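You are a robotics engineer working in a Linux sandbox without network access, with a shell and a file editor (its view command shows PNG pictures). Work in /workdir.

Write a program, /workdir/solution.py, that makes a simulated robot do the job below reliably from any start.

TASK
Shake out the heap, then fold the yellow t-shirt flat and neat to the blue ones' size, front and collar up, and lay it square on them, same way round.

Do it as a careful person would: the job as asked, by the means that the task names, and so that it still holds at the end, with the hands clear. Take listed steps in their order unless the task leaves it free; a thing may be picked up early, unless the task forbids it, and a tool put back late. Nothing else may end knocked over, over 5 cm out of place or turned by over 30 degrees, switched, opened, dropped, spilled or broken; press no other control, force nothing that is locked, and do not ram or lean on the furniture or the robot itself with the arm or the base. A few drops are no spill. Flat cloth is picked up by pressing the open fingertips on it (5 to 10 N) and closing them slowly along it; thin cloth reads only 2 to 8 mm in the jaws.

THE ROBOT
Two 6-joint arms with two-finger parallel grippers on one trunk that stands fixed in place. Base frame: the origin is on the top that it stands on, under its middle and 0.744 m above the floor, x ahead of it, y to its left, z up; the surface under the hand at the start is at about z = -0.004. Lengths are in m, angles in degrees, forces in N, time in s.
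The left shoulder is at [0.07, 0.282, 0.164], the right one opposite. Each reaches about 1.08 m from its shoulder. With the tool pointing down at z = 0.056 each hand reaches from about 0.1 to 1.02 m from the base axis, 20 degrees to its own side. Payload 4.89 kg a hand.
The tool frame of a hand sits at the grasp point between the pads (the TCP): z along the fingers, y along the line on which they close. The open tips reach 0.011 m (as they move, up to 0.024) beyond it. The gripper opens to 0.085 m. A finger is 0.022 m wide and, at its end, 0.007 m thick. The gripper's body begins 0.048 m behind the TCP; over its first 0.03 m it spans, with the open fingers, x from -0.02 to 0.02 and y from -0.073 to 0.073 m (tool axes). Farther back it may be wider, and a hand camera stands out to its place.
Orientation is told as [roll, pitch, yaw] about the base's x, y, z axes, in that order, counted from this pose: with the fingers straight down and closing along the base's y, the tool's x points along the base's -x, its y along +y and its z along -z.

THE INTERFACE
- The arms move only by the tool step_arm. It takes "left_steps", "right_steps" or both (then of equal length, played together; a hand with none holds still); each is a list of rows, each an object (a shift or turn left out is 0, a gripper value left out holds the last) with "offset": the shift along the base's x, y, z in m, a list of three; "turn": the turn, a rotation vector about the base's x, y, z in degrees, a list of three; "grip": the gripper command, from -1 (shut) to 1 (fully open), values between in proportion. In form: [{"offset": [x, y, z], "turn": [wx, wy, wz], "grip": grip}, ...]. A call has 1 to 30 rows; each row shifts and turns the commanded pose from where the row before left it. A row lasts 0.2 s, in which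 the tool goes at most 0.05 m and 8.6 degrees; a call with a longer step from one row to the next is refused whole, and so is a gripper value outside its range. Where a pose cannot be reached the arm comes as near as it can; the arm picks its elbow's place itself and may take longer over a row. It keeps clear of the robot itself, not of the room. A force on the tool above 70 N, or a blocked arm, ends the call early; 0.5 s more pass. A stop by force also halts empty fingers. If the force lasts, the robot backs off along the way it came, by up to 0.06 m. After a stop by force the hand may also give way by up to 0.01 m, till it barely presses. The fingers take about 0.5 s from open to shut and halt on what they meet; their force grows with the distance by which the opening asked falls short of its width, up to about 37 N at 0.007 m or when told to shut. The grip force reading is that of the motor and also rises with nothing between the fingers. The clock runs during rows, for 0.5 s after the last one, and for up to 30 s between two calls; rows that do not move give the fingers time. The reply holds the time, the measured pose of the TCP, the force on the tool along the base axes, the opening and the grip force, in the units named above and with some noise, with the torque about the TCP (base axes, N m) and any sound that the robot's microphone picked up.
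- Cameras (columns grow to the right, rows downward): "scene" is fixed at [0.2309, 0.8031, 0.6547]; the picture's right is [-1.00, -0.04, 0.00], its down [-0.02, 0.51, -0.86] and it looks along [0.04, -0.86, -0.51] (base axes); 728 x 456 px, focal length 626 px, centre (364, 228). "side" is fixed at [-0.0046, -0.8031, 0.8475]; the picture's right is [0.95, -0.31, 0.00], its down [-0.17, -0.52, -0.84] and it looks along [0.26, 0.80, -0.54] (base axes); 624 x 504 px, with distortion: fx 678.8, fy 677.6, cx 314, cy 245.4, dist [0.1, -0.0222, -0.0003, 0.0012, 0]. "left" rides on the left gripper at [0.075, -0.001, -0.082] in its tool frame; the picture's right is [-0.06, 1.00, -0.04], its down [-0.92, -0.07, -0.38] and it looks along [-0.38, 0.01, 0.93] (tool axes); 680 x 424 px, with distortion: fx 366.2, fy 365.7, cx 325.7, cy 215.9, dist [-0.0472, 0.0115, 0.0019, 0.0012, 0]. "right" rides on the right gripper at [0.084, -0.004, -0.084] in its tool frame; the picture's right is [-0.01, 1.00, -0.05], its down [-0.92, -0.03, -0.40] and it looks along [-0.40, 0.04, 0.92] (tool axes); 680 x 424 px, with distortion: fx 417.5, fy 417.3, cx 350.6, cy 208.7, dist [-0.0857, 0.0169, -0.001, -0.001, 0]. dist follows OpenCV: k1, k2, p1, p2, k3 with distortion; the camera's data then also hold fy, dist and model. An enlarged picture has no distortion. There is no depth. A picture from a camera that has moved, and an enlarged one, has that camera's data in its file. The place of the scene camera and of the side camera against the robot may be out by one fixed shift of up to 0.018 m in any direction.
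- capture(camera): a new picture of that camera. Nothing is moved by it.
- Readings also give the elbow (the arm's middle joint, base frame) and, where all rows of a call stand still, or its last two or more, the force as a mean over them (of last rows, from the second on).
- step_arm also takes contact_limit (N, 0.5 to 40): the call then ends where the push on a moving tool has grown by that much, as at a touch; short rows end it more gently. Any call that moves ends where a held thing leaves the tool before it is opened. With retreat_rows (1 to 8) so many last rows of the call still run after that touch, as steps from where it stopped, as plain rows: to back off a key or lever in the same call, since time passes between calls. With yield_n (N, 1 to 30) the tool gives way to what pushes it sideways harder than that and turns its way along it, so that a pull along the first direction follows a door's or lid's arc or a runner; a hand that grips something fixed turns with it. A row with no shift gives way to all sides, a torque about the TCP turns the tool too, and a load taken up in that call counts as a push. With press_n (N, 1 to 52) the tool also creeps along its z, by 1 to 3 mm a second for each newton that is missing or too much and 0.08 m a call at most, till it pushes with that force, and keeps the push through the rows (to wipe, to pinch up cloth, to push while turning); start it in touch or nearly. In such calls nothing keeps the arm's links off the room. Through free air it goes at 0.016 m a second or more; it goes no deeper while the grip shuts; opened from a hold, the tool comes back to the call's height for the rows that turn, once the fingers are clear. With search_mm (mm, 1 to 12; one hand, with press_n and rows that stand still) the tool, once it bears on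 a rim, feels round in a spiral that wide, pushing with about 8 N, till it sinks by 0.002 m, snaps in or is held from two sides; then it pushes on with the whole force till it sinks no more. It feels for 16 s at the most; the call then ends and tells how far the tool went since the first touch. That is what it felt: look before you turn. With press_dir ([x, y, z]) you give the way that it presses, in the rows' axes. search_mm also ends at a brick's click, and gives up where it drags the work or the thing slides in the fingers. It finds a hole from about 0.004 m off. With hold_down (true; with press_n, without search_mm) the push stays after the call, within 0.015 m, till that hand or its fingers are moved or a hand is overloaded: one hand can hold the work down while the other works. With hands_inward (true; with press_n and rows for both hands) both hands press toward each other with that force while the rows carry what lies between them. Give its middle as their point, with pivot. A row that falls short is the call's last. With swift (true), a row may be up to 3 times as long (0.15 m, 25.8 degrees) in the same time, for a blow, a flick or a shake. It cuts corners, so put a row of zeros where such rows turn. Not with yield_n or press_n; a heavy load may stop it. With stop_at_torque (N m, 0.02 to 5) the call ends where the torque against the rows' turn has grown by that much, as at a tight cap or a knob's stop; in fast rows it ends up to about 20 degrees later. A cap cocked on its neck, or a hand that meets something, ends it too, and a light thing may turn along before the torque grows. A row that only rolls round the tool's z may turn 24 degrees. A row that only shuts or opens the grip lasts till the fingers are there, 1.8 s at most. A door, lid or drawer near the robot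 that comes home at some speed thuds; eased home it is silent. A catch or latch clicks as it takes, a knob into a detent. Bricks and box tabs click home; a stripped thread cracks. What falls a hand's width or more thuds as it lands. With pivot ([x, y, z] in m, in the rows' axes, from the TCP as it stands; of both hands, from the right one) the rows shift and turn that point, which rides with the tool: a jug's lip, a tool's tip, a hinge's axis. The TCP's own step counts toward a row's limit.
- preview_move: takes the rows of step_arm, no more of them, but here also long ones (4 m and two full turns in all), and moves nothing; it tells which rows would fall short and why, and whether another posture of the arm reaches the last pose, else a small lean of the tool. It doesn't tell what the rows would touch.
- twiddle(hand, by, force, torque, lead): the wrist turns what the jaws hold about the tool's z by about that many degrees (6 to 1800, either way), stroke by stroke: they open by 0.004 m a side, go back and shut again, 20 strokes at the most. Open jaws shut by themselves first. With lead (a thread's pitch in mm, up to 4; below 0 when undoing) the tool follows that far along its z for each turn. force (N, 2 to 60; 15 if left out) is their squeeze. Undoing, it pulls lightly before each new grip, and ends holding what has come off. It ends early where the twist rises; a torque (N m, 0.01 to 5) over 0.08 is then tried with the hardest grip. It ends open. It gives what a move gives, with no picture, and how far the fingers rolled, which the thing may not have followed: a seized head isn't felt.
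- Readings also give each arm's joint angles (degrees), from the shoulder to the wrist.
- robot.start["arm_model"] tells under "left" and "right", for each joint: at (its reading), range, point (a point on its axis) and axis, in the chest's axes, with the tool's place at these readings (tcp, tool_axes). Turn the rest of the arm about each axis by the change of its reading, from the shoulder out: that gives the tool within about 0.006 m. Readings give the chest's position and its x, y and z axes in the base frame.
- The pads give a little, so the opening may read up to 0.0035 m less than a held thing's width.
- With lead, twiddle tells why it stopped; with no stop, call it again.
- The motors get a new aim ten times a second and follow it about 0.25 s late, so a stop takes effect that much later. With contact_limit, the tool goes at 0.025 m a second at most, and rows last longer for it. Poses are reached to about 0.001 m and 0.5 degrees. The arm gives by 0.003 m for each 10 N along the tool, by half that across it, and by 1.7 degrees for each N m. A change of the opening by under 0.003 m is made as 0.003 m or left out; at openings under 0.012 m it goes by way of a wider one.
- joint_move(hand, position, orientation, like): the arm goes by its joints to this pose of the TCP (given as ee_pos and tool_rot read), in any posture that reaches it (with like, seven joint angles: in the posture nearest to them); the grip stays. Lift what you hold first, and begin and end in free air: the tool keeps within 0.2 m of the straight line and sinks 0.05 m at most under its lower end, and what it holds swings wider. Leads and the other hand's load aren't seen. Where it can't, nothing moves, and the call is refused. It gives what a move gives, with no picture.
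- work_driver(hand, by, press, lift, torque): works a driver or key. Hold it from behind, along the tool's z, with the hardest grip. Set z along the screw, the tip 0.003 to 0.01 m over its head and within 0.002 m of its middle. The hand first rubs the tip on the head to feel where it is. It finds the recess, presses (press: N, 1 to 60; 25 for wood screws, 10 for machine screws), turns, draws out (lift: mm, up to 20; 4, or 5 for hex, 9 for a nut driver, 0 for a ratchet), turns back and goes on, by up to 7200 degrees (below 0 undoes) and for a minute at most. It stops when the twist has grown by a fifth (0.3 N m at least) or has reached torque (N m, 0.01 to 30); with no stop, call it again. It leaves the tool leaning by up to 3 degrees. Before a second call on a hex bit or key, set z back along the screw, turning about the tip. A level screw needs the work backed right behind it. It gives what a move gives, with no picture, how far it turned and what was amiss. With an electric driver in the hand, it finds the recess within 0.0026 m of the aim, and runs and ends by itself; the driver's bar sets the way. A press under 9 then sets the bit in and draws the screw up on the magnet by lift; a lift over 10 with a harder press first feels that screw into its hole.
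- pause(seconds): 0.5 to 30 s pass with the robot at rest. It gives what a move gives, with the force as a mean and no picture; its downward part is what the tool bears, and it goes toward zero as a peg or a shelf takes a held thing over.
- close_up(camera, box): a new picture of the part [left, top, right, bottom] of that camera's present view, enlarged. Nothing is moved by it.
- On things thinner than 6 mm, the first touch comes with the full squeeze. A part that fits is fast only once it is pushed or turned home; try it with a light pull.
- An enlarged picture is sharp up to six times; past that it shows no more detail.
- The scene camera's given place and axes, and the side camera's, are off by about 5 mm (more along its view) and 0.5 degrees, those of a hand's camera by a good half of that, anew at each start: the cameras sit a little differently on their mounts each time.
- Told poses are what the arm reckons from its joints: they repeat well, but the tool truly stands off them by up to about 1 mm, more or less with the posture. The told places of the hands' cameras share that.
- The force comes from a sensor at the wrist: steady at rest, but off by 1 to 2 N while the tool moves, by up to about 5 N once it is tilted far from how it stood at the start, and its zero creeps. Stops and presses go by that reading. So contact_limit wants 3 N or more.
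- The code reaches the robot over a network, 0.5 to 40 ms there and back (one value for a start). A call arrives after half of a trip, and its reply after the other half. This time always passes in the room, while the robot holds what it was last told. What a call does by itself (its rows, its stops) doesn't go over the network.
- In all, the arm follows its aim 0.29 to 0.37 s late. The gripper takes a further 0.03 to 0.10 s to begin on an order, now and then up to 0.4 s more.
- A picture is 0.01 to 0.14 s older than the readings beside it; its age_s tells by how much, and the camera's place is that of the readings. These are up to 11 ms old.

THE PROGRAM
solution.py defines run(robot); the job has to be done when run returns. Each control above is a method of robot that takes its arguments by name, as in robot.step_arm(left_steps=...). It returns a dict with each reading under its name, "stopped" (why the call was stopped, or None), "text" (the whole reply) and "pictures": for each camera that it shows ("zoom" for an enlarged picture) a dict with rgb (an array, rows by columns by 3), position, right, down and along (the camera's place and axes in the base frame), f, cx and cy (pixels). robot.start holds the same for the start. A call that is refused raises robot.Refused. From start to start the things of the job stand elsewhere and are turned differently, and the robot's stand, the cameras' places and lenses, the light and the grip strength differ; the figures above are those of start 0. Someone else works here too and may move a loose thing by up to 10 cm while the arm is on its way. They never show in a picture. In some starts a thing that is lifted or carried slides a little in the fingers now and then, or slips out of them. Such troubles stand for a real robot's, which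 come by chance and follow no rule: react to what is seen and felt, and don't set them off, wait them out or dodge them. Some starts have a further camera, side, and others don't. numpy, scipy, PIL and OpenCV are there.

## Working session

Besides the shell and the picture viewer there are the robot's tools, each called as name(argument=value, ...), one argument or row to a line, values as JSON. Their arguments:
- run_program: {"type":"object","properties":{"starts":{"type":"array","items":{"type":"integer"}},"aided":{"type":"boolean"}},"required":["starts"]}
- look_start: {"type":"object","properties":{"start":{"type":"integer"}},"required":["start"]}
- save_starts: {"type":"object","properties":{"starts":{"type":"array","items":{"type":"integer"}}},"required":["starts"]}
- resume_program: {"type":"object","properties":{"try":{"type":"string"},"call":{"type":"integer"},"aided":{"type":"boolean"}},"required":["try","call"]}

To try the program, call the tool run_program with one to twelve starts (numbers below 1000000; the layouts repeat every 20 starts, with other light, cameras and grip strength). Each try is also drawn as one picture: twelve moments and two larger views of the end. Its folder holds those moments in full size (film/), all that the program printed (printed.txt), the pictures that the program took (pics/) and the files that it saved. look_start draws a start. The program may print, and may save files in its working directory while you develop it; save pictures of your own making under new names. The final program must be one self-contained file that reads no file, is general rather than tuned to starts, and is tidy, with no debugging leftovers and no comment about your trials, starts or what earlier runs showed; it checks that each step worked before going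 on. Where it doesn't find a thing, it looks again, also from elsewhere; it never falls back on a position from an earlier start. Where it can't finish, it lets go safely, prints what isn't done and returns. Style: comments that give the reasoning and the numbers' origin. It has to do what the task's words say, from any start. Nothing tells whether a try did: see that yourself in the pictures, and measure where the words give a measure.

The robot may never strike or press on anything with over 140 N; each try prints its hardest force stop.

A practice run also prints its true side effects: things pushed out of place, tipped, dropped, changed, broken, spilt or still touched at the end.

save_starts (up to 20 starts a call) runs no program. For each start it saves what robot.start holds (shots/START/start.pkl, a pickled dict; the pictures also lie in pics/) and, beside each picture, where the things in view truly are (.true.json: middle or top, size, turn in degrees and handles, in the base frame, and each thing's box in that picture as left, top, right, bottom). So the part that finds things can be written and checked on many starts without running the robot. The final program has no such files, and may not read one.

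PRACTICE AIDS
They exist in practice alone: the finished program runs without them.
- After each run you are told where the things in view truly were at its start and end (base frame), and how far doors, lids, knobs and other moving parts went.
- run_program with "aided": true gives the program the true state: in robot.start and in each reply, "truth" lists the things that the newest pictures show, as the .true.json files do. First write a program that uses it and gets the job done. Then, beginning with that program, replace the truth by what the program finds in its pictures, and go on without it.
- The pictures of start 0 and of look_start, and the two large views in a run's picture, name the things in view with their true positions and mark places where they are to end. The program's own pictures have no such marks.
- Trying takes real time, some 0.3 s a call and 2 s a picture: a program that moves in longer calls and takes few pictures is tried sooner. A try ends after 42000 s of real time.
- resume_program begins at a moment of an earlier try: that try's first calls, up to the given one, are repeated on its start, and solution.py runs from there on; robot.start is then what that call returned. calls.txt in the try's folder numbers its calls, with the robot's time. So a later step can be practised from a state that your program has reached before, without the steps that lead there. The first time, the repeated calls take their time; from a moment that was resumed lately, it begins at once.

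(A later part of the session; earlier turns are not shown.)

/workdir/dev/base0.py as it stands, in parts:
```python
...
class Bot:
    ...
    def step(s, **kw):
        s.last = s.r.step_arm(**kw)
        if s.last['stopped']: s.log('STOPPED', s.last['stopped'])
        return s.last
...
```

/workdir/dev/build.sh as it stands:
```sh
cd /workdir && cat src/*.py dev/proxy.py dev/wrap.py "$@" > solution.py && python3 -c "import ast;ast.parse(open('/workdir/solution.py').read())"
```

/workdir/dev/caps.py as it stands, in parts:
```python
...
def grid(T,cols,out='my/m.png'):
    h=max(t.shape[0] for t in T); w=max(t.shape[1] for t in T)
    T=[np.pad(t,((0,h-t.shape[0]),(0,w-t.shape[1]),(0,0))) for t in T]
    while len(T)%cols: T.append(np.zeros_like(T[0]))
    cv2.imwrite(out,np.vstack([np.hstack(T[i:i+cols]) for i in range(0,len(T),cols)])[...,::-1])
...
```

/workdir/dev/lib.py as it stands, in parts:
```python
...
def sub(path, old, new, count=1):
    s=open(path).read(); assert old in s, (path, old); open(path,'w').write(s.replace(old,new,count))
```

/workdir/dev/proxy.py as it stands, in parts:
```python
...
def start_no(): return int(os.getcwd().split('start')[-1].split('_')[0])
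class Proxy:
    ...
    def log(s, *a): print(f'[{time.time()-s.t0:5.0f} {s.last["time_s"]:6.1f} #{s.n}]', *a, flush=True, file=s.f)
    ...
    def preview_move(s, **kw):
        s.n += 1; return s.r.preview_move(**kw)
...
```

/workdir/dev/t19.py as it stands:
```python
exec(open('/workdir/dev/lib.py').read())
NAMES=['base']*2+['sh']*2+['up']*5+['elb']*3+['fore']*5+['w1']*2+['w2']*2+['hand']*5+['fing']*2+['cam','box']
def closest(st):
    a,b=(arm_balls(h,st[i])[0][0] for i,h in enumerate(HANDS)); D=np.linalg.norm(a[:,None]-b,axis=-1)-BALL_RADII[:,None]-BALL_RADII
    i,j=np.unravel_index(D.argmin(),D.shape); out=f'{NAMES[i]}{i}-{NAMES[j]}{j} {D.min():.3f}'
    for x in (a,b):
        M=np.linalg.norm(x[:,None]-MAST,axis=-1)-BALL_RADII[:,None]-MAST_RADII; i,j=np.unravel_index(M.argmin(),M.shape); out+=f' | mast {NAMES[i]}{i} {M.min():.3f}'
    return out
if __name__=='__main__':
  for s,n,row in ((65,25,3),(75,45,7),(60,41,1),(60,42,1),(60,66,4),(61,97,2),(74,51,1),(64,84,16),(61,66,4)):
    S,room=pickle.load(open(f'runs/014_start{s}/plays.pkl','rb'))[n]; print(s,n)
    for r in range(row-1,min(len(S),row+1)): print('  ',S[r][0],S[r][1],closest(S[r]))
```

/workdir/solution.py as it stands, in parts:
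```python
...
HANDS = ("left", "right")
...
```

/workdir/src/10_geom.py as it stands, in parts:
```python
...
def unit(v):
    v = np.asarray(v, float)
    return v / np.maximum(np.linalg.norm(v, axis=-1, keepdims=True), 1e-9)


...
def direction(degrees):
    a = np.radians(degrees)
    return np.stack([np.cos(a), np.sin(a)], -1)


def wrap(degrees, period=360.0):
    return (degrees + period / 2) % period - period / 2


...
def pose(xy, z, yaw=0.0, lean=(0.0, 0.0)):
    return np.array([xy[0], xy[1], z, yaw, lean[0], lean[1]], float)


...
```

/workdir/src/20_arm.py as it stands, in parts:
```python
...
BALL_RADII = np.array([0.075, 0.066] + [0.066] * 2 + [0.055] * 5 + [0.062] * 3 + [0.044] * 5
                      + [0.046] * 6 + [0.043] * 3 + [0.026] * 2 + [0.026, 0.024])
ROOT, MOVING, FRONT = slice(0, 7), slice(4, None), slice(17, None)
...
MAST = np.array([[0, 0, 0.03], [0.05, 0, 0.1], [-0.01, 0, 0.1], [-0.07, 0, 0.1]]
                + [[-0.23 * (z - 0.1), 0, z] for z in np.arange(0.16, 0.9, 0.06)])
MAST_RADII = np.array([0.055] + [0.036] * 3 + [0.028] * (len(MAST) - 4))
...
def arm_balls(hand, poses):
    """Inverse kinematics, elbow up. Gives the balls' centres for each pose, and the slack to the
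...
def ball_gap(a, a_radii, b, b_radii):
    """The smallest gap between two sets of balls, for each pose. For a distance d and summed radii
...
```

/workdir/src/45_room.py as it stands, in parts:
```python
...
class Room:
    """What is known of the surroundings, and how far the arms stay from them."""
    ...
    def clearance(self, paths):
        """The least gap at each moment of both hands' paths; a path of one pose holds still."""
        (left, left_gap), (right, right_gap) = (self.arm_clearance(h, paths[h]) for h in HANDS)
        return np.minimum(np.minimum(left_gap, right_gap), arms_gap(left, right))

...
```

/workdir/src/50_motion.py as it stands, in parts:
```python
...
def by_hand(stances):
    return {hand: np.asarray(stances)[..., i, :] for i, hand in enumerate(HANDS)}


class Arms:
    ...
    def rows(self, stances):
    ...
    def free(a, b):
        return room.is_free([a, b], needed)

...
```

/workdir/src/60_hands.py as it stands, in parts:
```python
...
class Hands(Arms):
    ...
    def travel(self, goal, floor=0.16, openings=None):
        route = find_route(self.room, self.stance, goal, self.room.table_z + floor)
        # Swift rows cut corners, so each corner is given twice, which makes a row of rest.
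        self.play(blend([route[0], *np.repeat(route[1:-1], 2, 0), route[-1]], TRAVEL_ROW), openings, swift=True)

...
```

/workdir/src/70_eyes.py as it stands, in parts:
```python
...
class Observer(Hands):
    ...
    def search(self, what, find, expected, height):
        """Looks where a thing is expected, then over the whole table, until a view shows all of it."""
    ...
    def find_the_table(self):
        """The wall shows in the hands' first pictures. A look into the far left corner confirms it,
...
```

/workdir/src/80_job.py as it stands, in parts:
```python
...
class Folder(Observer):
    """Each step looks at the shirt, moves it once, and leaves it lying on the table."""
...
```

```bash
cd /workdir && python3 -c "
import pickle
p=pickle.load(open('runs/006_start1/prev.pkl','rb')); print(len(p)); 
for x in p[:3]: print(str(x)[-900:])
"; grep -n "preview" -B12 -A8 dev/e4.py | head -60; python3 -c "
import pickle; s=pickle.load(open('/workdir/shots/0/start.pkl','rb')); print(s['arm_model']['left']); print(s.keys())"
```

```text
120
rt by 0.019 m and 1.0 degrees; no clear posture reaches the last pose from here; it does with the tool turned by [8.0, -29.0, 1.0] degrees about the base axes)", 'truth': [{'name': 'yellow t-shirt', 'centre': [0.038, 0.154, 0.025], 'corners': [[0.144, 0.084, -0.004], [0.096, 0.242, 0.0], [-0.082, 0.189, 0.013], [-0.036, 0.101, 0.068]], 'top_z': 0.095, 'own_corners': [[0.013, 0.132, 0.003], [0.039, 0.135, -0.004], [0.125, 0.096, -0.005], [-0.024, 0.237, -0.004]], 'lies_open': 0.22, 'neck': [0.073, 0.186, -0.004]}, {'name': 'folded blue t-shirt', 'centre': [0.368, -0.078, 0.024], 'corners': [[0.389, -0.205, 0.03], [0.493, -0.051, 0.031], [0.312, 0.042, 0.027], [0.233, -0.073, 0.026]], 'top_z': 0.035}, {'name': 'folded blue t-shirt',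 'centre': [0.366, -0.07, 0.004], 'corners': [[0.381, -0.197, 0.011], [0.492, -0.049, 0.012], [0.316, 0.053, 0.008], [0.232, -0.059, 0.007]], 'top_z': 0.014}]})
ld fall short': 'row 23 (row 23: joint 6 at its end (1 is at the shoulder); short by 0.004 m and 5.0 degrees; another posture of the arm reaches the last pose)', 'truth': [{'name': 'yellow t-shirt', 'centre': [0.038, 0.154, 0.025], 'corners': [[0.144, 0.084, -0.004], [0.096, 0.242, 0.0], [-0.082, 0.189, 0.013], [-0.036, 0.101, 0.068]], 'top_z': 0.095, 'own_corners': [[0.013, 0.132, 0.003], [0.039, 0.135, -0.004], [0.125, 0.096, -0.005], [-0.024, 0.237, -0.004]], 'lies_open': 0.22, 'neck': [0.073, 0.186, -0.004]}, {'name': 'folded blue t-shirt', 'centre': [0.368, -0.078, 0.024], 'corners': [[0.389, -0.205, 0.03], [0.493, -0.051, 0.031], [0.312, 0.042, 0.027], [0.233, -0.073, 0.026]], 'top_z': 0.035}, {'name': 'folded blue t-shirt', 'centre': [0.366, -0.07, 0.004], 'corners': [[0.381, -0.197, 0.011], [0.492, -0.049, 0.012], [0.316, 0.053, 0.008], [0.232, -0.059, 0.007]], 'top_z': 0.014}]})
  1.75100097e-01,
         -4.14687070e+01, -1.88968785e+00, -1.08747818e+00]]]), {'stopped': None, 'text': 'every row is in reach', 'every row is in reach': '', 'truth': [{'name': 'yellow t-shirt', 'centre': [0.038, 0.154, 0.025], 'corners': [[0.144, 0.084, -0.004], [0.096, 0.242, 0.0], [-0.082, 0.189, 0.013], [-0.036, 0.101, 0.068]], 'top_z': 0.095, 'own_corners': [[0.013, 0.132, 0.003], [0.039, 0.135, -0.004], [0.125, 0.096, -0.005], [-0.024, 0.237, -0.004]], 'lies_open': 0.22, 'neck': [0.073, 0.186, -0.004]}, {'name': 'folded blue t-shirt', 'centre': [0.368, -0.078, 0.024], 'corners': [[0.389, -0.205, 0.03], [0.493, -0.051, 0.031], [0.312, 0.042, 0.027], [0.233, -0.073, 0.026]], 'top_z': 0.035}, {'name': 'folded blue t-shirt',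 'centre': [0.366, -0.07, 0.004], 'corners': [[0.381, -0.197, 0.011], [0.492, -0.049, 0.012], [0.316, 0.053, 0.008], [0.232, -0.059, 0.007]], 'top_z': 0.014}]})
22-    look([onwall(0.45, 0.27), onwall(0.0, 0.3)])
23-    rng = np.random.default_rng(start_no()); out = []
24-    for home in ([[0.35, 0.2, 0.15, 0, 0, 0], [0.38, -0.1, 0.15, 0, 0, 0]], [[0.33, 0.2, 0.4, 0, 0, 0], [0.38, -0.1, 0.4, 0, 0, 0]]):
25-        travel(np.array(home, float))
26-        k = 0; t0 = time.time()
27-        while k < 60 and time.time() - t0 < 60:
28-            g = arms.stance + rng.normal(size=(2, 6)) * [0.15, 0.2, 0.12, 70, 15, 15]
29-            if k % 2: i = rng.integers(2); g[i] = arms.stance[i]
30-            if g[:, 2].min() < 0.02: continue
31-            path = blend([arms.stance, g], (0.02, 8))
32-            c = Room(n, 9).clearance(by_hand(path))
33-            if len(path) > 30 or not -0.05 < c.min() < 0.03: continue
34:            r = robot.preview_move(**arms.rows(path)); k += 1
35-            out.append((arms.stance.copy(), path, {a: b for a, b in r.items() if a != 'pictures'}))
36-    pickle.dump(out, open('prev.pkl', 'wb')); robot.log('done', len(out))
{'at': [-3.97, -12.93, 0.0, 104.29, 91.37, 90.0, -3.95], 'range': [[-170.0, 170.0], [-95.0, 112.0], [0.0, 0.0], [2.0, 164.0], [-66.0, 273.0], [-170.0, 170.0], [-175.0, 175.0]], 'point': [[0.06, 0.42, 0.0], [0.0695, 0.2823, 0.0], [0.0695, 0.2823, 0.0], [-0.0344, 0.4064, 0.4143], [0.3566, 0.4335, 0.405], [0.3654, 0.3068, 0.405], [0.4652, 0.3138, 0.305]], 'axis': [[0.0, 0.0, -1.0], [-0.0692, 0.9976, 0.0], [0.0, 0.0, 0.0], [-0.0692, 0.9976, 0.0], [0.0692, -0.9976, 0.0], [0.9976, 0.0692, 0.0002], [-0.0002, -0.0001, 1.0]], 'slides': [False, False, False, False, False, False, False], 'tcp': [0.4652, 0.3138, 0.1629], 'tool_axes': [[-1.0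, -0.0003, -0.0002], [-0.0003, 1.0, 0.0001], [0.0002, 0.0001, -1.0]]}
dict_keys(['stopped', 'text', 'time_s', 'left_ee_pos', 'left_tool_rot', 'left_ft_force', 'left_torque', 'left_opening', 'left_grasp_force', 'left_joint angles', 'left_elbow', 'right_ee_pos', 'right_tool_rot', 'right_ft_force', 'right_torque', 'right_opening', 'right_grasp_force', 'right_joint angles', 'right_elbow', 'chest position', 'chest axes', 'pictures', 'arm_model'])
```

```bash
cd /workdir && cat > dev/e10.py <<'EOF'

def dev_run(robot):
    b = Folder(robot); b.find_the_table(); b.room.wall_distance -= 0.03
    rng = np.random.default_rng(start_no()); out = []; free = Room(b.room.wall_normal, 9); free.left_edge = 9; free.table_z = -9
    G = globals(); g0 = arms_gap; G['arms_gap'] = lambda a, c: g0(a, c) - 0.025
    def gaps(S):
        A = [arm_balls(h, S[:, i]) for i, h in enumerate(HANDS)]
        return np.array([g0(A[0][0], A[1][0]), np.minimum(*[ball_gap(a[0][:, MOVING], BALL_RADII[MOVING], MAST, MAST_RADII) for a in A]) - 0.015,
                         np.minimum(*[ball_gap(a[0][:, FRONT], BALL_RADII[FRONT], a[0][:, ROOT], BALL_RADII[ROOT]) for a in A]) - 0.032, np.minimum(A[0][1], A[1][1])])
    t0 = time.time()
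    for it in range(40):
        if time.time() - t0 > 600: break
        kind = it % 5; which = 1 if kind == 4 else 0
        while True:
            N = 300; S = np.zeros((N, 2, 6)); c = rng.uniform([0.1, -0.45, 0.2], [0.55, 0.45, 0.45], (N, 3)); a = rng.uniform(-20, 200, N)
            d = rng.uniform(0.12, 0.25, N) if kind < 2 else rng.uniform(0.2, 0.6, N)
            for i, sg in enumerate((1, -1)):
                S[:, i, :3] = c; S[:, i, :2] += sg * direction(a) * d[:, None] / 2
                S[:, i, 3] = wrap(a + 180 * rng.integers(2, size=N) + rng.normal(size=N) * (10 if kind < 2 else 90)); S[:, i, 4:] = rng.normal(size=(N, 2)) * 18
            g = gaps(S); ok = (g[which] < 0.06) & (b.room.clearance(by_hand(S)) > 0.01) & (g[1:].min(0) > 0.03)
            if ok.any(): break
        op = rng.choice([0, 0.05])
        try: b.travel(S[ok][0], 0.22, {h: op for h in HANDS})
        except Failed as f: robot.log('failed', f); continue
        k = 0
        for _ in range(100):
            D = np.zeros((2, 6)); D[rng.integers(2), :3] = unit(rng.normal(size=3)) * 0.003
            path = b.stance + np.arange(1, 31)[:, None, None] * D; g = gaps(path)
            if g[which].min() > -0.01: continue
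            r = robot.preview_move(**b.rows(path)); out.append((b.stance.copy(), path, op, r['text'])); k += 1
            if k >= 4: break
        pickle.dump(out, open('prev.pkl', 'wb'))
    robot.log('done', len(out))
EOF
sh dev/build.sh dev/e10.py
```

```text
(no output)
```

run_program(
  starts=[0,2,5,6,7,9,10,11,12,13,15,17],
  aided=true,
)

```text
start 0: the program ran to its end; ended at 138 s after 198 calls; force stops 0; side effects: none; picture: runs/015_start0/film.png
truly, at the start (base frame, m): yellow t-shirt middle [0.184, 0.101, 0.026], its own corners (two of the hem, then the upper outer ends) [[0.154, 0.086, 0.004], [0.18, 0.083, -0.003], [0.253, 0.024, -0.003], [0.144, 0.197, -0.003]], the middle of its top edge [0.225, 0.124, -0.002], 22% lying open; folded blue t-shirt middle [0.311, -0.333, 0.026]; folded blue t-shirt middle [0.306, -0.326, 0.006]
truly, at the end (base frame, m): yellow t-shirt middle [0.184, 0.101, 0.026], its own corners (two of the hem, then the upper outer ends) [[0.154, 0.086, 0.004], [0.18, 0.083, -0.003], [0.253, 0.024, -0.003], [0.144, 0.197, -0.003]], the middle of its top edge [0.225, 0.124, -0.002], 22% lying open; folded blue t-shirt middle [0.311, -0.333, 0.026]; folded blue t-shirt middle [0.306, -0.326, 0.006]

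start 2: the program ran to its end; ended at 148 s after 190 calls; force stops 0; side effects: none; picture: runs/015_start2/film.png
truly, at the start (base frame, m): yellow t-shirt middle [0.254, -0.08, 0.028], its own corners (two of the hem, then the upper outer ends) [[0.224, -0.097, 0.006], [0.251, -0.099, -0.001], [0.326, -0.156, -0.001], [0.21, 0.014, -0.001]], the middle of its top edge [0.294, -0.056, 0.0], 21% lying open; folded blue t-shirt middle [0.467, -0.372, 0.028]; folded blue t-shirt middle [0.465, -0.364, 0.008]
truly, at the end (base frame, m): yellow t-shirt middle [0.254, -0.08, 0.028], its own corners (two of the hem, then the upper outer ends) [[0.224, -0.097, 0.006], [0.251, -0.099, -0.001], [0.326, -0.156, -0.001], [0.21, 0.014, -0.001]], the middle of its top edge [0.294, -0.056, 0.0], 21% lying open; folded blue t-shirt middle [0.467, -0.372, 0.028]; folded blue t-shirt middle [0.465, -0.364, 0.008]

start 5: the program ran to its end; ended at 128 s after 198 calls; force stops 0; side effects: none; picture: runs/015_start5/film.png
truly, at the start (base frame, m): yellow t-shirt middle [0.276, 0.149, 0.027], its own corners (two of the hem, then the upper outer ends) [[0.243, 0.142, 0.005], [0.267, 0.132, -0.002], [0.322, 0.056, -0.002], [0.262, 0.252, -0.002]], the middle of its top edge [0.321, 0.161, -0.002], 22% lying open; folded blue t-shirt middle [0.476, -0.171, 0.027]; folded blue t-shirt middle [0.469, -0.167, 0.007]
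truly, at the end (base frame, m): yellow t-shirt middle [0.276, 0.149, 0.027], its own corners (two of the hem, then the upper outer ends) [[0.243, 0.142, 0.005], [0.267, 0.132, -0.002], [0.322, 0.056, -0.002], [0.262, 0.252, -0.002]], the middle of its top edge [0.321, 0.161, -0.002], 22% lying open; folded blue t-shirt middle [0.476, -0.171, 0.027]; folded blue t-shirt middle [0.469, -0.167, 0.007]

start 6: the program ran to its end; ended at 136 s after 196 calls; force stops 0; side effects: none; picture: runs/015_start6/film.png
truly, at the start (base frame, m): yellow t-shirt middle [0.162, 0.035, 0.03], its own corners (two of the hem, then the upper outer ends) [[0.128, 0.031, 0.008], [0.152, 0.018, 0.001], [0.198, -0.063, 0.001], [0.16, 0.138, 0.001]], the middle of its top edge [0.209, 0.041, 0.001], 21% lying open; folded blue t-shirt middle [0.392, -0.256, 0.03]; folded blue t-shirt middle [0.384, -0.255, 0.009]
truly, at the end (base frame, m): yellow t-shirt middle [0.162, 0.035, 0.03], its own corners (two of the hem, then the upper outer ends) [[0.128, 0.031, 0.008], [0.152, 0.018, 0.001], [0.198, -0.063, 0.001], [0.16, 0.138, 0.001]], the middle of its top edge [0.209, 0.041, 0.001], 21% lying open; folded blue t-shirt middle [0.392, -0.256, 0.03]; folded blue t-shirt middle [0.384, -0.255, 0.009]

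start 7: the program ran to its end; ended at 140 s after 198 calls; force stops 0; side effects: none; picture: runs/015_start7/film.png
truly, at the start (base frame, m): yellow t-shirt middle [0.163, -0.066, 0.026], its own corners (two of the hem, then the upper outer ends) [[0.131, -0.074, 0.004], [0.156, -0.083, -0.003], [0.213, -0.157, -0.004], [0.147, 0.036, -0.003]], the middle of its top edge [0.209, -0.053, -0.003], 21% lying open; folded blue t-shirt middle [0.372, -0.418, 0.025]; folded blue t-shirt middle [0.366, -0.411, 0.005]
truly, at the end (base frame, m): yellow t-shirt middle [0.163, -0.066, 0.026], its own corners (two of the hem, then the upper outer ends) [[0.131, -0.074, 0.004], [0.156, -0.083, -0.003], [0.213, -0.157, -0.004], [0.147, 0.036, -0.003]], the middle of its top edge [0.209, -0.053, -0.003], 21% lying open; folded blue t-shirt middle [0.372, -0.418, 0.025]; folded blue t-shirt middle [0.366, -0.411, 0.005]

start 9: the program ran to its end; ended at 137 s after 195 calls; force stops 0; side effects: none; picture: runs/015_start9/film.png
truly, at the start (base frame, m): yellow t-shirt middle [0.232, 0.018, 0.025], its own corners (two of the hem, then the upper outer ends) [[0.198, 0.013, 0.002], [0.223, 0.002, -0.004], [0.274, -0.077, -0.005], [0.222, 0.122, -0.004]], the middle of its top edge [0.278, 0.028, -0.004], 21% lying open; folded blue t-shirt middle [0.405, -0.255, 0.024]; folded blue t-shirt middle [0.398, -0.251, 0.004]
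truly, at the end (base frame, m): yellow t-shirt middle [0.232, 0.018, 0.025], its own corners (two of the hem, then the upper outer ends) [[0.198, 0.013, 0.002], [0.223, 0.002, -0.004], [0.274, -0.077, -0.005], [0.222, 0.122, -0.004]], the middle of its top edge [0.278, 0.028, -0.004], 21% lying open

start 10: the program ran to its end; ended at 129 s after 202 calls; force stops 0; side effects: none; picture: runs/015_start10/film.png
truly, at the start (base frame, m): yellow t-shirt middle [0.19, -0.127, 0.03], its own corners (two of the hem, then the upper outer ends) [[0.163, -0.149, 0.008], [0.19, -0.147, 0.001], [0.273, -0.189, 0.001], [0.131, -0.042, 0.001]], the middle of its top edge [0.225, -0.097, 0.001], 22% lying open; folded blue t-shirt middle [0.365, -0.433, 0.03]; folded blue t-shirt middle [0.361, -0.425, 0.01]
truly, at the end (base frame, m): yellow t-shirt middle [0.19, -0.127, 0.03], its own corners (two of the hem, then the upper outer ends) [[0.163, -0.149, 0.008], [0.19, -0.147, 0.001], [0.273, -0.189, 0.001], [0.131, -0.042, 0.001]], the middle of its top edge [0.225, -0.097, 0.001], 22% lying open; folded blue t-shirt middle [0.365, -0.433, 0.03]; folded blue t-shirt middle [0.361, -0.425, 0.01]

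start 11: the program ran to its end; ended at 131 s after 202 calls; force stops 0; side effects: none; picture: runs/015_start11/film.png
truly, at the start (base frame, m): yellow t-shirt middle [0.17, 0.018, 0.025], its own corners (two of the hem, then the upper outer ends) [[0.143, -0.002, 0.003], [0.169, -0.001, -0.004], [0.251, -0.048, -0.004], [0.116, 0.106, -0.004]], the middle of its top edge [0.207, 0.047, -0.004], 21% lying open; folded blue t-shirt middle [0.544, -0.222, 0.025]; folded blue t-shirt middle [0.539, -0.215, 0.005]
truly, at the end (base frame, m): yellow t-shirt middle [0.17, 0.018, 0.025], its own corners (two of the hem, then the upper outer ends) [[0.143, -0.002, 0.003], [0.169, -0.001, -0.004], [0.251, -0.048, -0.004], [0.116, 0.106, -0.004]], the middle of its top edge [0.207, 0.047, -0.004], 21% lying open; folded blue t-shirt middle [0.544, -0.222, 0.025]

start 12: the program ran to its end; ended at 134 s after 197 calls; force stops 0; side effects: none; picture: runs/015_start12/film.png
truly, at the start (base frame, m): yellow t-shirt middle [0.223, -0.007, 0.026], its own corners (two of the hem, then the upper outer ends) [[0.191, -0.019, 0.004], [0.217, -0.026, -0.003], [0.283, -0.092, -0.003], [0.194, 0.092, -0.002]], the middle of its top edge [0.266, 0.011, -0.002], 21% lying open; folded blue t-shirt middle [0.441, -0.254, 0.026]; folded blue t-shirt middle [0.437, -0.246, 0.006]
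truly, at the end (base frame, m): yellow t-shirt middle [0.223, -0.007, 0.026], its own corners (two of the hem, then the upper outer ends) [[0.191, -0.019, 0.004], [0.217, -0.026, -0.003], [0.283, -0.092, -0.003], [0.194, 0.092, -0.002]], the middle of its top edge [0.266, 0.011, -0.002], 21% lying open; folded blue t-shirt middle [0.441, -0.254, 0.026]; folded blue t-shirt middle [0.437, -0.246, 0.006]

start 13: the program ran to its end; ended at 136 s after 200 calls; force stops 0; side effects: none; picture: runs/015_start13/film.png
truly, at the start (base frame, m): yellow t-shirt middle [0.271, 0.159, 0.025], its own corners (two of the hem, then the upper outer ends) [[0.239, 0.148, 0.003], [0.265, 0.141, -0.004], [0.33, 0.073, -0.004], [0.243, 0.259, -0.004]], the middle of its top edge [0.314, 0.177, -0.004], 22% lying open
truly, at the end (base frame, m): yellow t-shirt middle [0.271, 0.159, 0.025], its own corners (two of the hem, then the upper outer ends) [[0.239, 0.148, 0.003], [0.265, 0.141, -0.004], [0.33, 0.073, -0.004], [0.243, 0.259, -0.004]], the middle of its top edge [0.314, 0.177, -0.004], 22% lying open; folded blue t-shirt middle [0.326, -0.265, 0.025]; folded blue t-shirt middle [0.322, -0.258, 0.005]

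start 15: the program ran to its end; ended at 131 s after 185 calls; force stops 0; side effects: none; picture: runs/015_start15/film.png
truly, at the start (base frame, m): yellow t-shirt middle [0.26, 0.025, 0.029], its own corners (two of the hem, then the upper outer ends) [[0.229, 0.013, 0.007], [0.254, 0.007, 0.0], [0.32, -0.061, 0.0], [0.232, 0.125, 0.0]], the middle of its top edge [0.304, 0.042, 0.0], 21% lying open; folded blue t-shirt middle [0.438, -0.263, 0.029]; folded blue t-shirt middle [0.43, -0.265, 0.008]
truly, at the end (base frame, m): yellow t-shirt middle [0.26, 0.025, 0.029], its own corners (two of the hem, then the upper outer ends) [[0.229, 0.013, 0.007], [0.254, 0.007, 0.0], [0.32, -0.061, 0.0], [0.232, 0.125, 0.0]], the middle of its top edge [0.304, 0.042, 0.0], 21% lying open; folded blue t-shirt middle [0.438, -0.263, 0.029]; folded blue t-shirt middle [0.43, -0.265, 0.008]

start 17: the program ran to its end; ended at 138 s after 202 calls; force stops 0; side effects: none; picture: runs/015_start17/film.png
truly, at the start (base frame, m): yellow t-shirt middle [0.258, -0.002, 0.028], its own corners (two of the hem, then the upper outer ends) [[0.225, -0.006, 0.006], [0.248, -0.018, -0.001], [0.297, -0.099, -0.001], [0.254, 0.102, -0.001]], the middle of its top edge [0.305, 0.005, -0.001], 21% lying open; folded blue t-shirt middle [0.322, -0.343, 0.027]
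truly, at the end (base frame, m): yellow t-shirt middle [0.258, -0.002, 0.028], its own corners (two of the hem, then the upper outer ends) [[0.225, -0.006, 0.006], [0.248, -0.018, -0.001], [0.297, -0.099, -0.001], [0.254, 0.102, -0.001]], the middle of its top edge [0.305, 0.005, -0.001], 21% lying open; folded blue t-shirt middle [0.322, -0.343, 0.027]; folded blue t-shirt middle [0.318, -0.335, 0.007]
```

```bash
cd /workdir; grep -h "out of reach\|blocked" runs/015*/log.txt | grep -v failed | cut -c1-330 | head -20; cat > dev/t20.py <<'EOF'
exec(open('/workdir/dev/t19.py').read().split("if __name__")[0])
P=[x for f in glob.glob('runs/015*/prev.pkl') for x in pickle.load(open(f,'rb'))]; print(len(P))
print(collections.Counter(re.sub(r'\d+','',(re.search(r': ([^;:]*);',x[3]) or [0,x[3][:40]])[1]) for x in P))
for x in P[:4]: print(x[3][:400])
EOF
python3 dev/t20.py
```

```text
[   41   37.7 #43]   6r swift=True l:[0.2808,-0.2252,0.4441] F[0.0,-1.1,0.4] o0.0 r:[0.3603,-0.5624,0.4357] F[1.0,-0.1,-0.2] o0.0 left hand out of reach, approached as far as the arm can: row 1 (row 1: the arm would meet the other arm; short by 0.031 m and 12.0 degrees)
[   47   47.4 #68]   7r swift=True l:[0.3345,-0.1326,0.2348] F[-1.1,1.4,0.7] o49.9 r:[0.3274,-0.557,0.2338] F[0.7,-0.6,-0.1] o50.8 left hand out of reach, approached as far as the arm can: row 5 (row 5: the arm would meet the other arm; short by 0.017 m and 9.0 degrees) right hand out of reach, approached as far as the arm can: 
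[   50   44.1 #63]   16r swift=True l:[0.4475,0.3869,0.3487] F[-0.4,-2.4,-1.3] o0.0 r:[-0.0611,0.23,0.3419] F[0.6,0.5,0.6] o0.0 stops so far: 1 stopped in row 16 (left hand): the arm was blocked (arm near the other arm); the commanded pose is now the measured one
[  116  104.9 #158]   7r swift=True l:[0.1522,0.4973,0.2268] F[-0.2,-1.4,-1.3] o0.0 r:[0.3719,0.2016,0.2206] F[0.4,0.6,-0.6] o0.0 left hand out of reach, approached as far as the arm can: row 5 (row 5: the arm would meet the robot's body; short by 0.047 m and 5.0 degrees) stops so far: 1
[  119  107.8 #159]   26r swift=True l:[0.1884,0.3486,0.2464] F[-0.7,-1.2,-1.2] o49.6 r:[0.3647,0.0457,0.2286] F[0.2,0.5,0.5] o50.6 left hand out of reach, approached as far as the arm can: row 11 (row 11: the arm would meet the robot's body; short by 0.021 m and 9.0 degrees) stops so far: 1
[  121  110.1 #160]   25r swift=True l:[0.2512,0.2205,0.2977] F[-0.6,-1.0,-1.3] o0.0 r:[0.1944,-0.0302,0.2871] F[0.2,1.1,0.4] o0.0 left hand out of reach, approached as far as the arm can: row 8 (row 8: joint 6 at its end (1 is at the shoulder); short by 0.008 m and 6.0 degrees) stops so far: 1
[   61   53.0 #63]   8r swift=True l:[0.4504,0.4556,0.2672] F[-0.3,0.3,-0.2] o0.0 r:[0.153,0.0771,0.2685] F[1.5,0.3,-0.8] o0.0 right hand out of reach, approached as far as the arm can: row 8 (row 8: the arm would meet the other arm; short by 0.006 m and 1.0 degrees)
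[   63   54.6 #64]   7r swift=True l:[0.4506,0.4537,0.2678] F[0.4,-0.5,0.1] o50.5 r:[0.1391,0.0434,0.2746] F[1.7,0.4,-0.1] o50.5 left hand out of reach, approached as far as the arm can: row 1 (row 1: the arm would meet the other arm; short by 0.074 m and 15.0 degrees)
[   65   58.2 #65]   16r swift=True l:[0.3771,0.0295,0.2612] F[0.2,0.8,-0.5] o50.5 r:[0.169,-0.2954,0.2628] F[-0.2,-1.3,0.0] o50.5 right hand out of reach, approached as far as the arm can: row 15 (row 15: the arm would meet the robot's body; short by 0.024 m and 17.0 degrees)
[   78   73.8 #118]   14r swift=True l:[0.3832,0.5022,0.3722] F[-0.1,0.0,0.2] o0.0 r:[0.4069,0.2989,0.3627] F[-0.8,0.7,-0.3] o0.0 left hand out of reach, approached as far as the arm can: row 14 (row 14: the arm would meet the other arm; short by 0.01 m and 1.0 degrees)
[   86   78.8 #113]   13r swift=True l:[0.3364,-0.1957,0.2669] F[1.5,0.5,0.1] o0.0 r:[0.1724,-0.2907,0.2357] F[0.2,-0.1,-0.1] o0.0 right hand out of reach, approached as far as the arm can: row 5 (row 5: the arm would meet the robot's body; short by 0.073 m and 6.0 degrees)
[   13   10.8 #13]   11r swift=True l:[0.2735,-0.2212,0.4287] F[0.6,-0.6,-0.5] o50.4 r:[0.4504,-0.5256,0.4278] F[-0.5,0.2,0.3] o50.4 stops so far: 1 stopped in row 11 (left hand): the arm was blocked (arm near the other arm); the commanded pose is now the measured one
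1860
Counter({'every row is in reach': 1417, 'the arm would meet the other arm': 299, "the arm would meet the robot's body": 135, 'joint  at its end ( is at the shoulder)': 9})
right hand would fall short: row 27, 28, 29, 30 (row 27: the arm would meet the other arm; short by 0.003 m and 0.0 degrees; no clear posture reaches the last pose from here; it does with the tool turned by [13.0, 7.0, 0.0] degrees about the base axes)
every row is in reach
every row is in reach
every row is in reach
```

```bash
cd /workdir && cat > dev/t20.py <<'EOF'
exec(open('/workdir/dev/t19.py').read().split("if __name__")[0])
P=[x for f in sorted(glob.glob('runs/015*/prev.pkl')) for x in pickle.load(open(f,'rb'))]
HIT=[];FREE=[]
for st,path,op,text in P:
    m=re.search(r'\(row (\d+): the arm would meet (the other|the robot).*?short by ([\d.]+)',text)
    if m:
        k=int(m[1]); step=path[0]-st; HIT.append((st+step*(k-float(m[3])/0.003),m[2],op,k,int(np.abs(step[1]).sum()>0))); FREE+=[(p,op) for p in path[:max(0,k-3)][::-4]]
    elif 'every' in text: FREE+=[(p,op) for p in path[::-4]]
if __name__=='__main__':
  G=collections.defaultdict(list)
  for st,w,op,k,mv in HIT:
    c=closest(st).split(' | ')
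    if w=='the other': n,g=c[0].split(); G['-'.join(sorted(n.split('-')))].append(round(float(g)*1000))
    else: n,g=c[1+mv].split()[1:]; G['mast '+n].append(round(float(g)*1000))
  F=collections.defaultdict(list)
  for st,op in FREE:
    c=closest(st).split(' | '); n,g=c[0].split(); F['-'.join(sorted(n.split('-')))].append(round(float(g)*1000))
    for cc in c[1:]: n,g=cc.split()[1:]; F['mast '+n].append(round(float(g)*1000))
  for k in sorted(G): print(k,sorted(G[k])[::-1][:14],'free',sorted(F[k])[:4])
EOF
python3 dev/t20.py
```

```text
box29-box29 [-12] free [-40, -38, -37, -37]
box29-cam28 [-3, -10, -15] free [-48, -40, -40, -40]
box29-elb9 [36, 23, 22, 14] free [-10, -8, -3, -1]
box29-hand21 [-7, -8, -9, -14] free [-39, -27, -19, -15]
box29-hand22 [-3, -6, -7, -13, -18] free [-27, -26, -22, -17]
box29-hand25 [-7, -16] free [-32, -31, -31, -27]
box29-up5 [44, 19, 7, 6] free [-5, -1, 4, 11]
box29-up6 [29, 20, 12, 11] free [-34, -23, -16, -11]
box29-up7 [31, 27, -5, -12] free [-9, -1, 1, 4]
box29-up8 [35, 35, 22, 21, 19] free [-6, 1, 24, 25]
box29-w219 [-1, -4, -7, -8, -8] free [-24, -18, -11, -11]
cam28-elb10 [28] free [-1, 8, 17, 27]
cam28-elb9 [38, 35, 31, 31, 31, 29, 28, 27, 21, 18, 15, 13, 6] free [-55, -51, -37, -24]
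cam28-fing26 [-17] free [-43, -41, -37, -36]
cam28-hand21 [-13] free [-15, -7, -1, -1]
cam28-hand22 [-12] free [-34, -26, -26, -17]
cam28-hand24 [-9, -11, -14] free [-31, -29, -24, -23]
cam28-up5 [21, 15, -17, -18] free [-37, -26, -24, -19]
cam28-up6 [24, 11, 4, -15, -15] free [-26, -19, -16, -13]
cam28-up7 [23, 21, 0, -8, -13, -21] free [-28, -27, -25, -23]
cam28-up8 [35, 35, 28, 28, 27, 26, 25, 25, 20, 18, 16, 16, 15, 11] free [-36, -30, -27, -19]
cam28-w219 [-11, -15] free [-24, -19, -15, -11]
cam28-w220 [-16, -19] free [-14, -12, -10, -6]
elb10-hand22 [6] free [11, 19]
elb9-fing26 [49, 42] free [-48, -22, -11, -6]
elb9-fing27 [43] free [-56, -43, -34, -31]
elb9-hand21 [43, 37, 36, 34, 34, 33, 31, 28, 26, 25, 25, 25, 24, 24] free [-42, -35, -31, -26]
elb9-hand22 [34, 33, 32, 19, 17, 13, 12, 8] free [-38, -28, -27, -26]
elb9-hand23 [36, 34, 29] free [-21, -12, -11, -2]
elb9-hand24 [39, 33] free [3, 7, 9, 12]
elb9-w219 [28] free [-8, -2, 6, 15]
elb9-w220 [38, 20] free [-18, 26, 27, 33]
fing26-up4 [46, 44, 43] free [-23, -14, -4, 7]
fing26-up5 [11, -9] free [-31, -21, -17, -13]
fing26-up6 [6] free [-43, -32, -31, -30]
fing26-up7 [33, 27, 20, 12, 9] free [-70, -46, -46, -30]
fing26-up8 [50, 34, 30] free [-32, -21, -10, 1]
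fing27-sh3 [44] free [-11, -6, -4, -1]
fing27-up4 [20] free [-18, -14, -7, 0]
fing27-up5 [10, 6, 2, 1] free [-8, -7, -7, -5]
fing27-up6 [6, 6, -2, -8] free [-6, -3, 0, 3]
fing27-up7 [21, 9] free [-37, -30, -27, -21]
fing27-w219 [8] free [-16, -9, -8, -7]
fore13-hand21 [16] free [5, 11, 18, 21]
hand21-hand21 [2, 0, 0, -2, -2, -3, -6, -7, -7, -8, -8, -9, -9, -10] free [-35, -31, -25, -25]
hand21-hand22 [-2, -3, -5, -6, -7, -8, -10, -10, -11, -12, -14] free [-40, -39, -29, -29]
hand21-hand23 [-1, -2, -5] free [-18, -11, -8, -7]
hand21-up7 [0, -5] free [-27, -17, -6, -6]
hand21-up8 [43, 42, 40, 26, 25] free [-43, -31, -19, -16]
hand21-w117 [20, 10, 4] free [15, 26, 27, 33]
hand21-w219 [8, 7, 1, 1, 1, 1, 1, 1, 1, 1, 0, -1, -1, -2] free [-43, -39, -35, -34]
hand21-w220 [1, -5, -6, -7, -8, -10, -10, -11, -12, -13, -15, -16] free [-41, -30, -23, -22]
hand22-w219 [7, 1, 0, -1, -3, -4, -6, -7, -7, -7, -8, -9, -11, -11] free [-33, -31, -29, -29]
hand22-w220 [-14] free [-27, -24, -17, -16]
hand23-w219 [2, 1, -1, -4, -4, -6, -6] free [-23, -21, -20, -16]
hand24-w219 [3, 0, -2, -3, -5] free [-15, -11, -10, -9]
mast box29 [-12, -13, -15, -16] free [-32, -29, -21, -19]
mast cam28 [-13, -14, -14, -16, -17, -17, -17, -17, -18, -18, -19, -19, -19, -19] free [-33, -31, -30, -28]
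mast elb10 [4, 0, -4, -9, -11, -13, -14] free [-75, -65, -58, -57]
mast elb11 [6, 5, 4, 3, 2, 0, -5] free [-58, -33, -31, -14]
mast elb9 [93, 70, 30, 20, 17, 15, 13, 12, 12, 11, 11, 11, 9, 9] free [-71, -62, -61, -60]
mast fing26 [26, 2, -4, -5, -6, -6, -10, -10, -16] free [-44, -40, -32, -30]
mast fing27 [20, -1, -5, -6, -6, -6, -7, -9, -9, -10, -13, -14, -14, -15] free [-48, -42, -38, -37]
mast hand21 [-6, -8, -9, -11, -13, -13, -16, -18] free [-41, -32, -26, -22]
mast hand24 [-13] free []
mast hand25 [8, -10] free [-19, -6, 3, 12]
mast w117 [13, 12, 9] free [-3, -3, -1, -1]
mast w219 [-2, -4, -8, -10, -10, -11, -12, -13, -14] free [-38, -27, -26, -23]
mast w220 [-11, -14, -15, -19, -19] free [-25, -18, -16, -15]
up7-w219 [15] free [-11, -5, 1, 8]
up7-w220 [28] free [-4, -2, 1, 6]
up8-w219 [37] free [-10, 22, 40]
up8-w220 [41, 28] free [-18, -10, -3, 5]
w117-w219 [19, 15, 15, 12, 7, 7, 3, 0] free [-37, -26, -22, -15]
w117-w220 [13, 12, 11, 9, 7] free [4, 7, 8, 10]
```

```bash
cd /workdir && cat > dev/t21.py <<'EOF'
exec(open('/workdir/dev/t20.py').read().split("\nif __name__")[0])
FREE=[]
for st,path,op,text in P:
    mv=int(np.abs(path[0,1]-st[1]).sum()>0); m=re.search(r'\(row (\d+)',text)
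    FREE+=[(p,op,mv) for p in (path[:max(0,int(m[1])-3)] if m else path)[::-3]]
grp=lambda n: re.sub(r'^(up|elb|sh)\d+','UP',re.sub(r'^(fing|fore|w1|w2)\d+',r'\1',n))
def key(st,mv):
    n,g=closest(st).split(' | ')[0].split(); n=[grp(x) for x in n.split('-')]; return '>'.join(n[::-1] if mv else n), round(float(g)*1000)
G=collections.defaultdict(list);F=collections.defaultdict(list)
for st,w,op,k,mv in HIT:
    if w=='the other': k,g=key(st,mv); G[k].append(g)
for st,op,mv in FREE: k,g=key(st,mv); F[k].append(g)
for k in sorted(set(G)|set(F)): print(k,sorted(G[k])[::-1][:12],'free',sorted(F[k])[:4])
EOF
python3 dev/t21.py
```

```text
UP>UP [] free [57, 81, 85, 86]
UP>box29 [36, 22] free [-8, -6, -3, -1]
UP>cam28 [23, 21, 18, 16, 16, 15, 15, 11, 0] free [-55, -54, -45, -32]
UP>fing [49, 43, 42, 20, 9] free [-70, -57, -56, -56]
UP>hand21 [43, 26, 25, 24, 13, 10, 8] free [-42, -34, -25, -22]
UP>hand22 [17, 13, 8] free [-7, -1, 1, 5]
UP>hand23 [34, 29] free [-21, -14, 30, 31]
UP>hand24 [39, 33] free [0, 6, 7, 11]
UP>w2 [38, 28] free [-8, -3, 2, 8]
box29>UP [44, 35, 35, 31, 29, 27, 23, 22, 21, 20, 19, 19] free [-34, -26, -17, -16]
box29>box29 [-12] free [-40, -38, -37, -37]
box29>cam28 [-10, -15] free [-40, -40, -38, -38]
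box29>fing [] free [-24, -20, -16, -15]
box29>fore [] free [-23, -18, -11, -4]
box29>hand21 [] free [-39, -30, -21, -19]
box29>hand22 [-3, -6, -18] free [-27, -22, -19, -16]
box29>hand23 [] free [-22, -15, -13, -12]
box29>hand24 [] free [-30, -19, -12, -5]
box29>hand25 [-7, -16] free [-32, -27, -26, -24]
box29>w2 [-1, -7, -8, -8] free [-11, -7, -6, -5]
cam28>UP [38, 35, 35, 35, 31, 31, 31, 29, 28, 28, 28, 28] free [-37, -36, -30, -29]
cam28>box29 [-3] free [-48, -40, -40, -38]
cam28>cam28 [] free [-45, -41, -38, -37]
cam28>fing [] free [-37, -36, -35, -35]
cam28>hand21 [-13] free [-7, -1, 0, 3]
cam28>hand22 [] free [-34, -28, -26, -21]
cam28>hand23 [] free [-35, -31, -29, -23]
cam28>hand24 [-11, -14] free [-24, -24, -23, -20]
cam28>hand25 [] free [-48, -39, -36, -34]
cam28>w2 [-11, -15, -16, -19] free [-24, -19, -17, -14]
fing>UP [50, 46, 44, 44, 43, 34, 33, 30, 27, 21, 20, 12] free [-43, -35, -32, -31]
fing>box29 [] free [-33, -31, -28, -26]
fing>cam28 [-17] free [-43, -41, -39, -36]
fing>fing [] free [4, 7, 13, 14]
fing>hand21 [] free [219, 220, 221, 222]
fing>hand23 [] free [-5]
fing>hand24 [] free [6, 15]
fing>hand25 [] free [-12, -8, -5, -2]
fing>w2 [] free [-9, -8, -5, -4]
fore>box29 [] free [29]
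fore>fing [] free [-4]
fore>hand25 [] free [-68]
hand21>UP [43, 42, 40, 37, 36, 34, 34, 33, 31, 28, 26, 25] free [-43, -35, -34, -27]
hand21>box29 [-7, -8, -9, -14] free [-11, -10, -9, -9]
hand21>cam28 [] free [-15, -1, 5, 53]
hand21>fing [] free [-1, 2, 7, 7]
hand21>fore [16] free [4, 7, 8, 13]
hand21>hand21 [2, 0, 0, -2, -2, -3, -6, -7, -7, -8, -8, -9] free [-35, -31, -27, -25]
hand21>hand22 [-3, -5, -14] free [-29, -21, -17, -16]
hand21>hand23 [-1, -2] free [-18, -11, 3, 3]
hand21>hand24 [] free [7, 10, 15, 19]
hand21>w1 [20, 10, 4] free [15, 24, 26, 32]
hand21>w2 [7, 1, 1, 1, 1, 1, 1, 1, -1, -2, -2, -3] free [-43, -41, -39, -35]
hand22>UP [34, 33, 32, 19, 12, 6] free [-38, -30, -28, -28]
hand22>box29 [-7, -13] free [-26, -18, -17, -12]
hand22>cam28 [-12] free [-16, -12, -10, -8]
hand22>fing [] free [18, 21, 25, 30]
hand22>fore [] free [0, 25, 33]
hand22>hand21 [-2, -6, -7, -8, -10, -10, -11, -12] free [-40, -39, -32, -32]
hand22>w2 [7, 1, 0, -1, -3, -6, -7, -7, -7, -9, -11, -11] free [-33, -31, -29, -29]
hand23>UP [36] free [-7, 0, 2, 5]
hand23>box29 [] free [-38, -36, -32, -29]
hand23>cam28 [] free [-24, -19, -16, -15]
hand23>fing [] free [0, 1, 7, 15]
hand23>hand21 [-5] free [-11, -7, -2, -1]
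hand23>w2 [2, 1, -1, -4, -4, -6] free [-23, -20, -17, -15]
hand24>UP [] free [3, 10, 25, 32]
hand24>box29 [] free [-39, -36, -34, -32]
hand24>cam28 [-9] free [-31, -29, -23, -23]
hand24>fing [] free [-10, -4]
hand24>hand21 [] free [-7, -2, 3]
hand24>w2 [3, 0, -2, -3] free [-11, -10, -9, -4]
hand25>UP [] free [-3, 4, 10]
hand25>box29 [] free [-31, -31, -27, -23]
hand25>cam28 [] free [-33, -32, -31, -31]
hand25>fing [] free [-18, -10, -9, -9]
hand25>w2 [] free [-26, -18, -10, -2]
w1>UP [] free [229, 235, 241, 252]
w1>box29 [] free [124, 125, 126, 128]
w1>cam28 [] free [136, 139, 139, 142]
w1>hand21 [] free [29, 35, 41, 46]
w1>hand23 [] free [55, 60, 65]
w1>w2 [19, 15, 15, 13, 9] free [-37, -29, -20, -12]
w2>UP [41, 37, 28, 28, 20, 15] free [-18, -18, -12, -11]
w2>box29 [-4] free [-24, -20, -15, -9]
w2>cam28 [] free [1, 7, 13, 45]
w2>fing [8] free [-16, -10, -3, -2]
w2>hand21 [8, 1, 1, 0, -1, -4, -6, -7, -13] free [-33, -29, -25, -23]
w2>hand22 [-4, -8, -14, -15] free [-27, -22, -20, -16]
w2>hand23 [-6] free [-21, -16, -14, -14]
w2>hand24 [-5] free [-15, -11, -6, -1]
w2>w1 [12, 12, 11, 7, 7, 7, 3, 0] free [-22, -15, -8, -1]
```

```bash
cd /workdir && cat >> dev/t21.py <<'EOF'
print('----')
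ims=[np.full((500,1500,3),255,np.uint8) for _ in range(2)]
def plot(st,col,r):
    B=[arm_balls(h,st[i])[0][0] for i,h in enumerate(HANDS)]
    D=np.linalg.norm(B[0][:,None]-B[1],axis=-1)-BALL_RADII[:,None]-BALL_RADII; ij=np.unravel_index(D.argmin(),D.shape)
    for o in (0,1):
        if 2<=ij[o]<12 and D.min()<0.06:
            a=B[o]; p=B[1-o][ij[1-o]]; p=p+unit(a[ij[o]]-p)*BALL_RADII[ij[1-o]]; al=unit(a[8]-a[4]); inw=unit(a[3]-a[2]); nor=np.cross(al,inw)*(1-2*o); q=p-a[1]
            cv2.circle(ims[o],(int(100+1500*q@al),int(480-1500*q@inw)),r,col,-1); cv2.circle(ims[o],(int(1250+1500*q@nor),int(480-1500*q@inw)),r,col,-1)
for st,op,mv in FREE: plot(st,(0,160,0),1)
for st,w,op,k,mv in HIT:
    if w=='the other': plot(st,(255,0,0),2)
a=arm_balls('left',pose([0.4,0.2],0.3))[0][0]; al=unit(a[8]-a[4]); inw=unit(a[3]-a[2])
for im in ims:
    for b,r in zip(a[1:12]-a[1],BALL_RADII[1:12]): cv2.circle(im,(int(100+1500*b@al),int(480-1500*b@inw)),int(1500*r),(0,0,255))
    cv2.circle(im,(1250,int(480-1500*.138)),82,(0,0,255))
grid(ims,1)
EOF
python3 dev/t21.py >/dev/null
```

```text
(no output)
```

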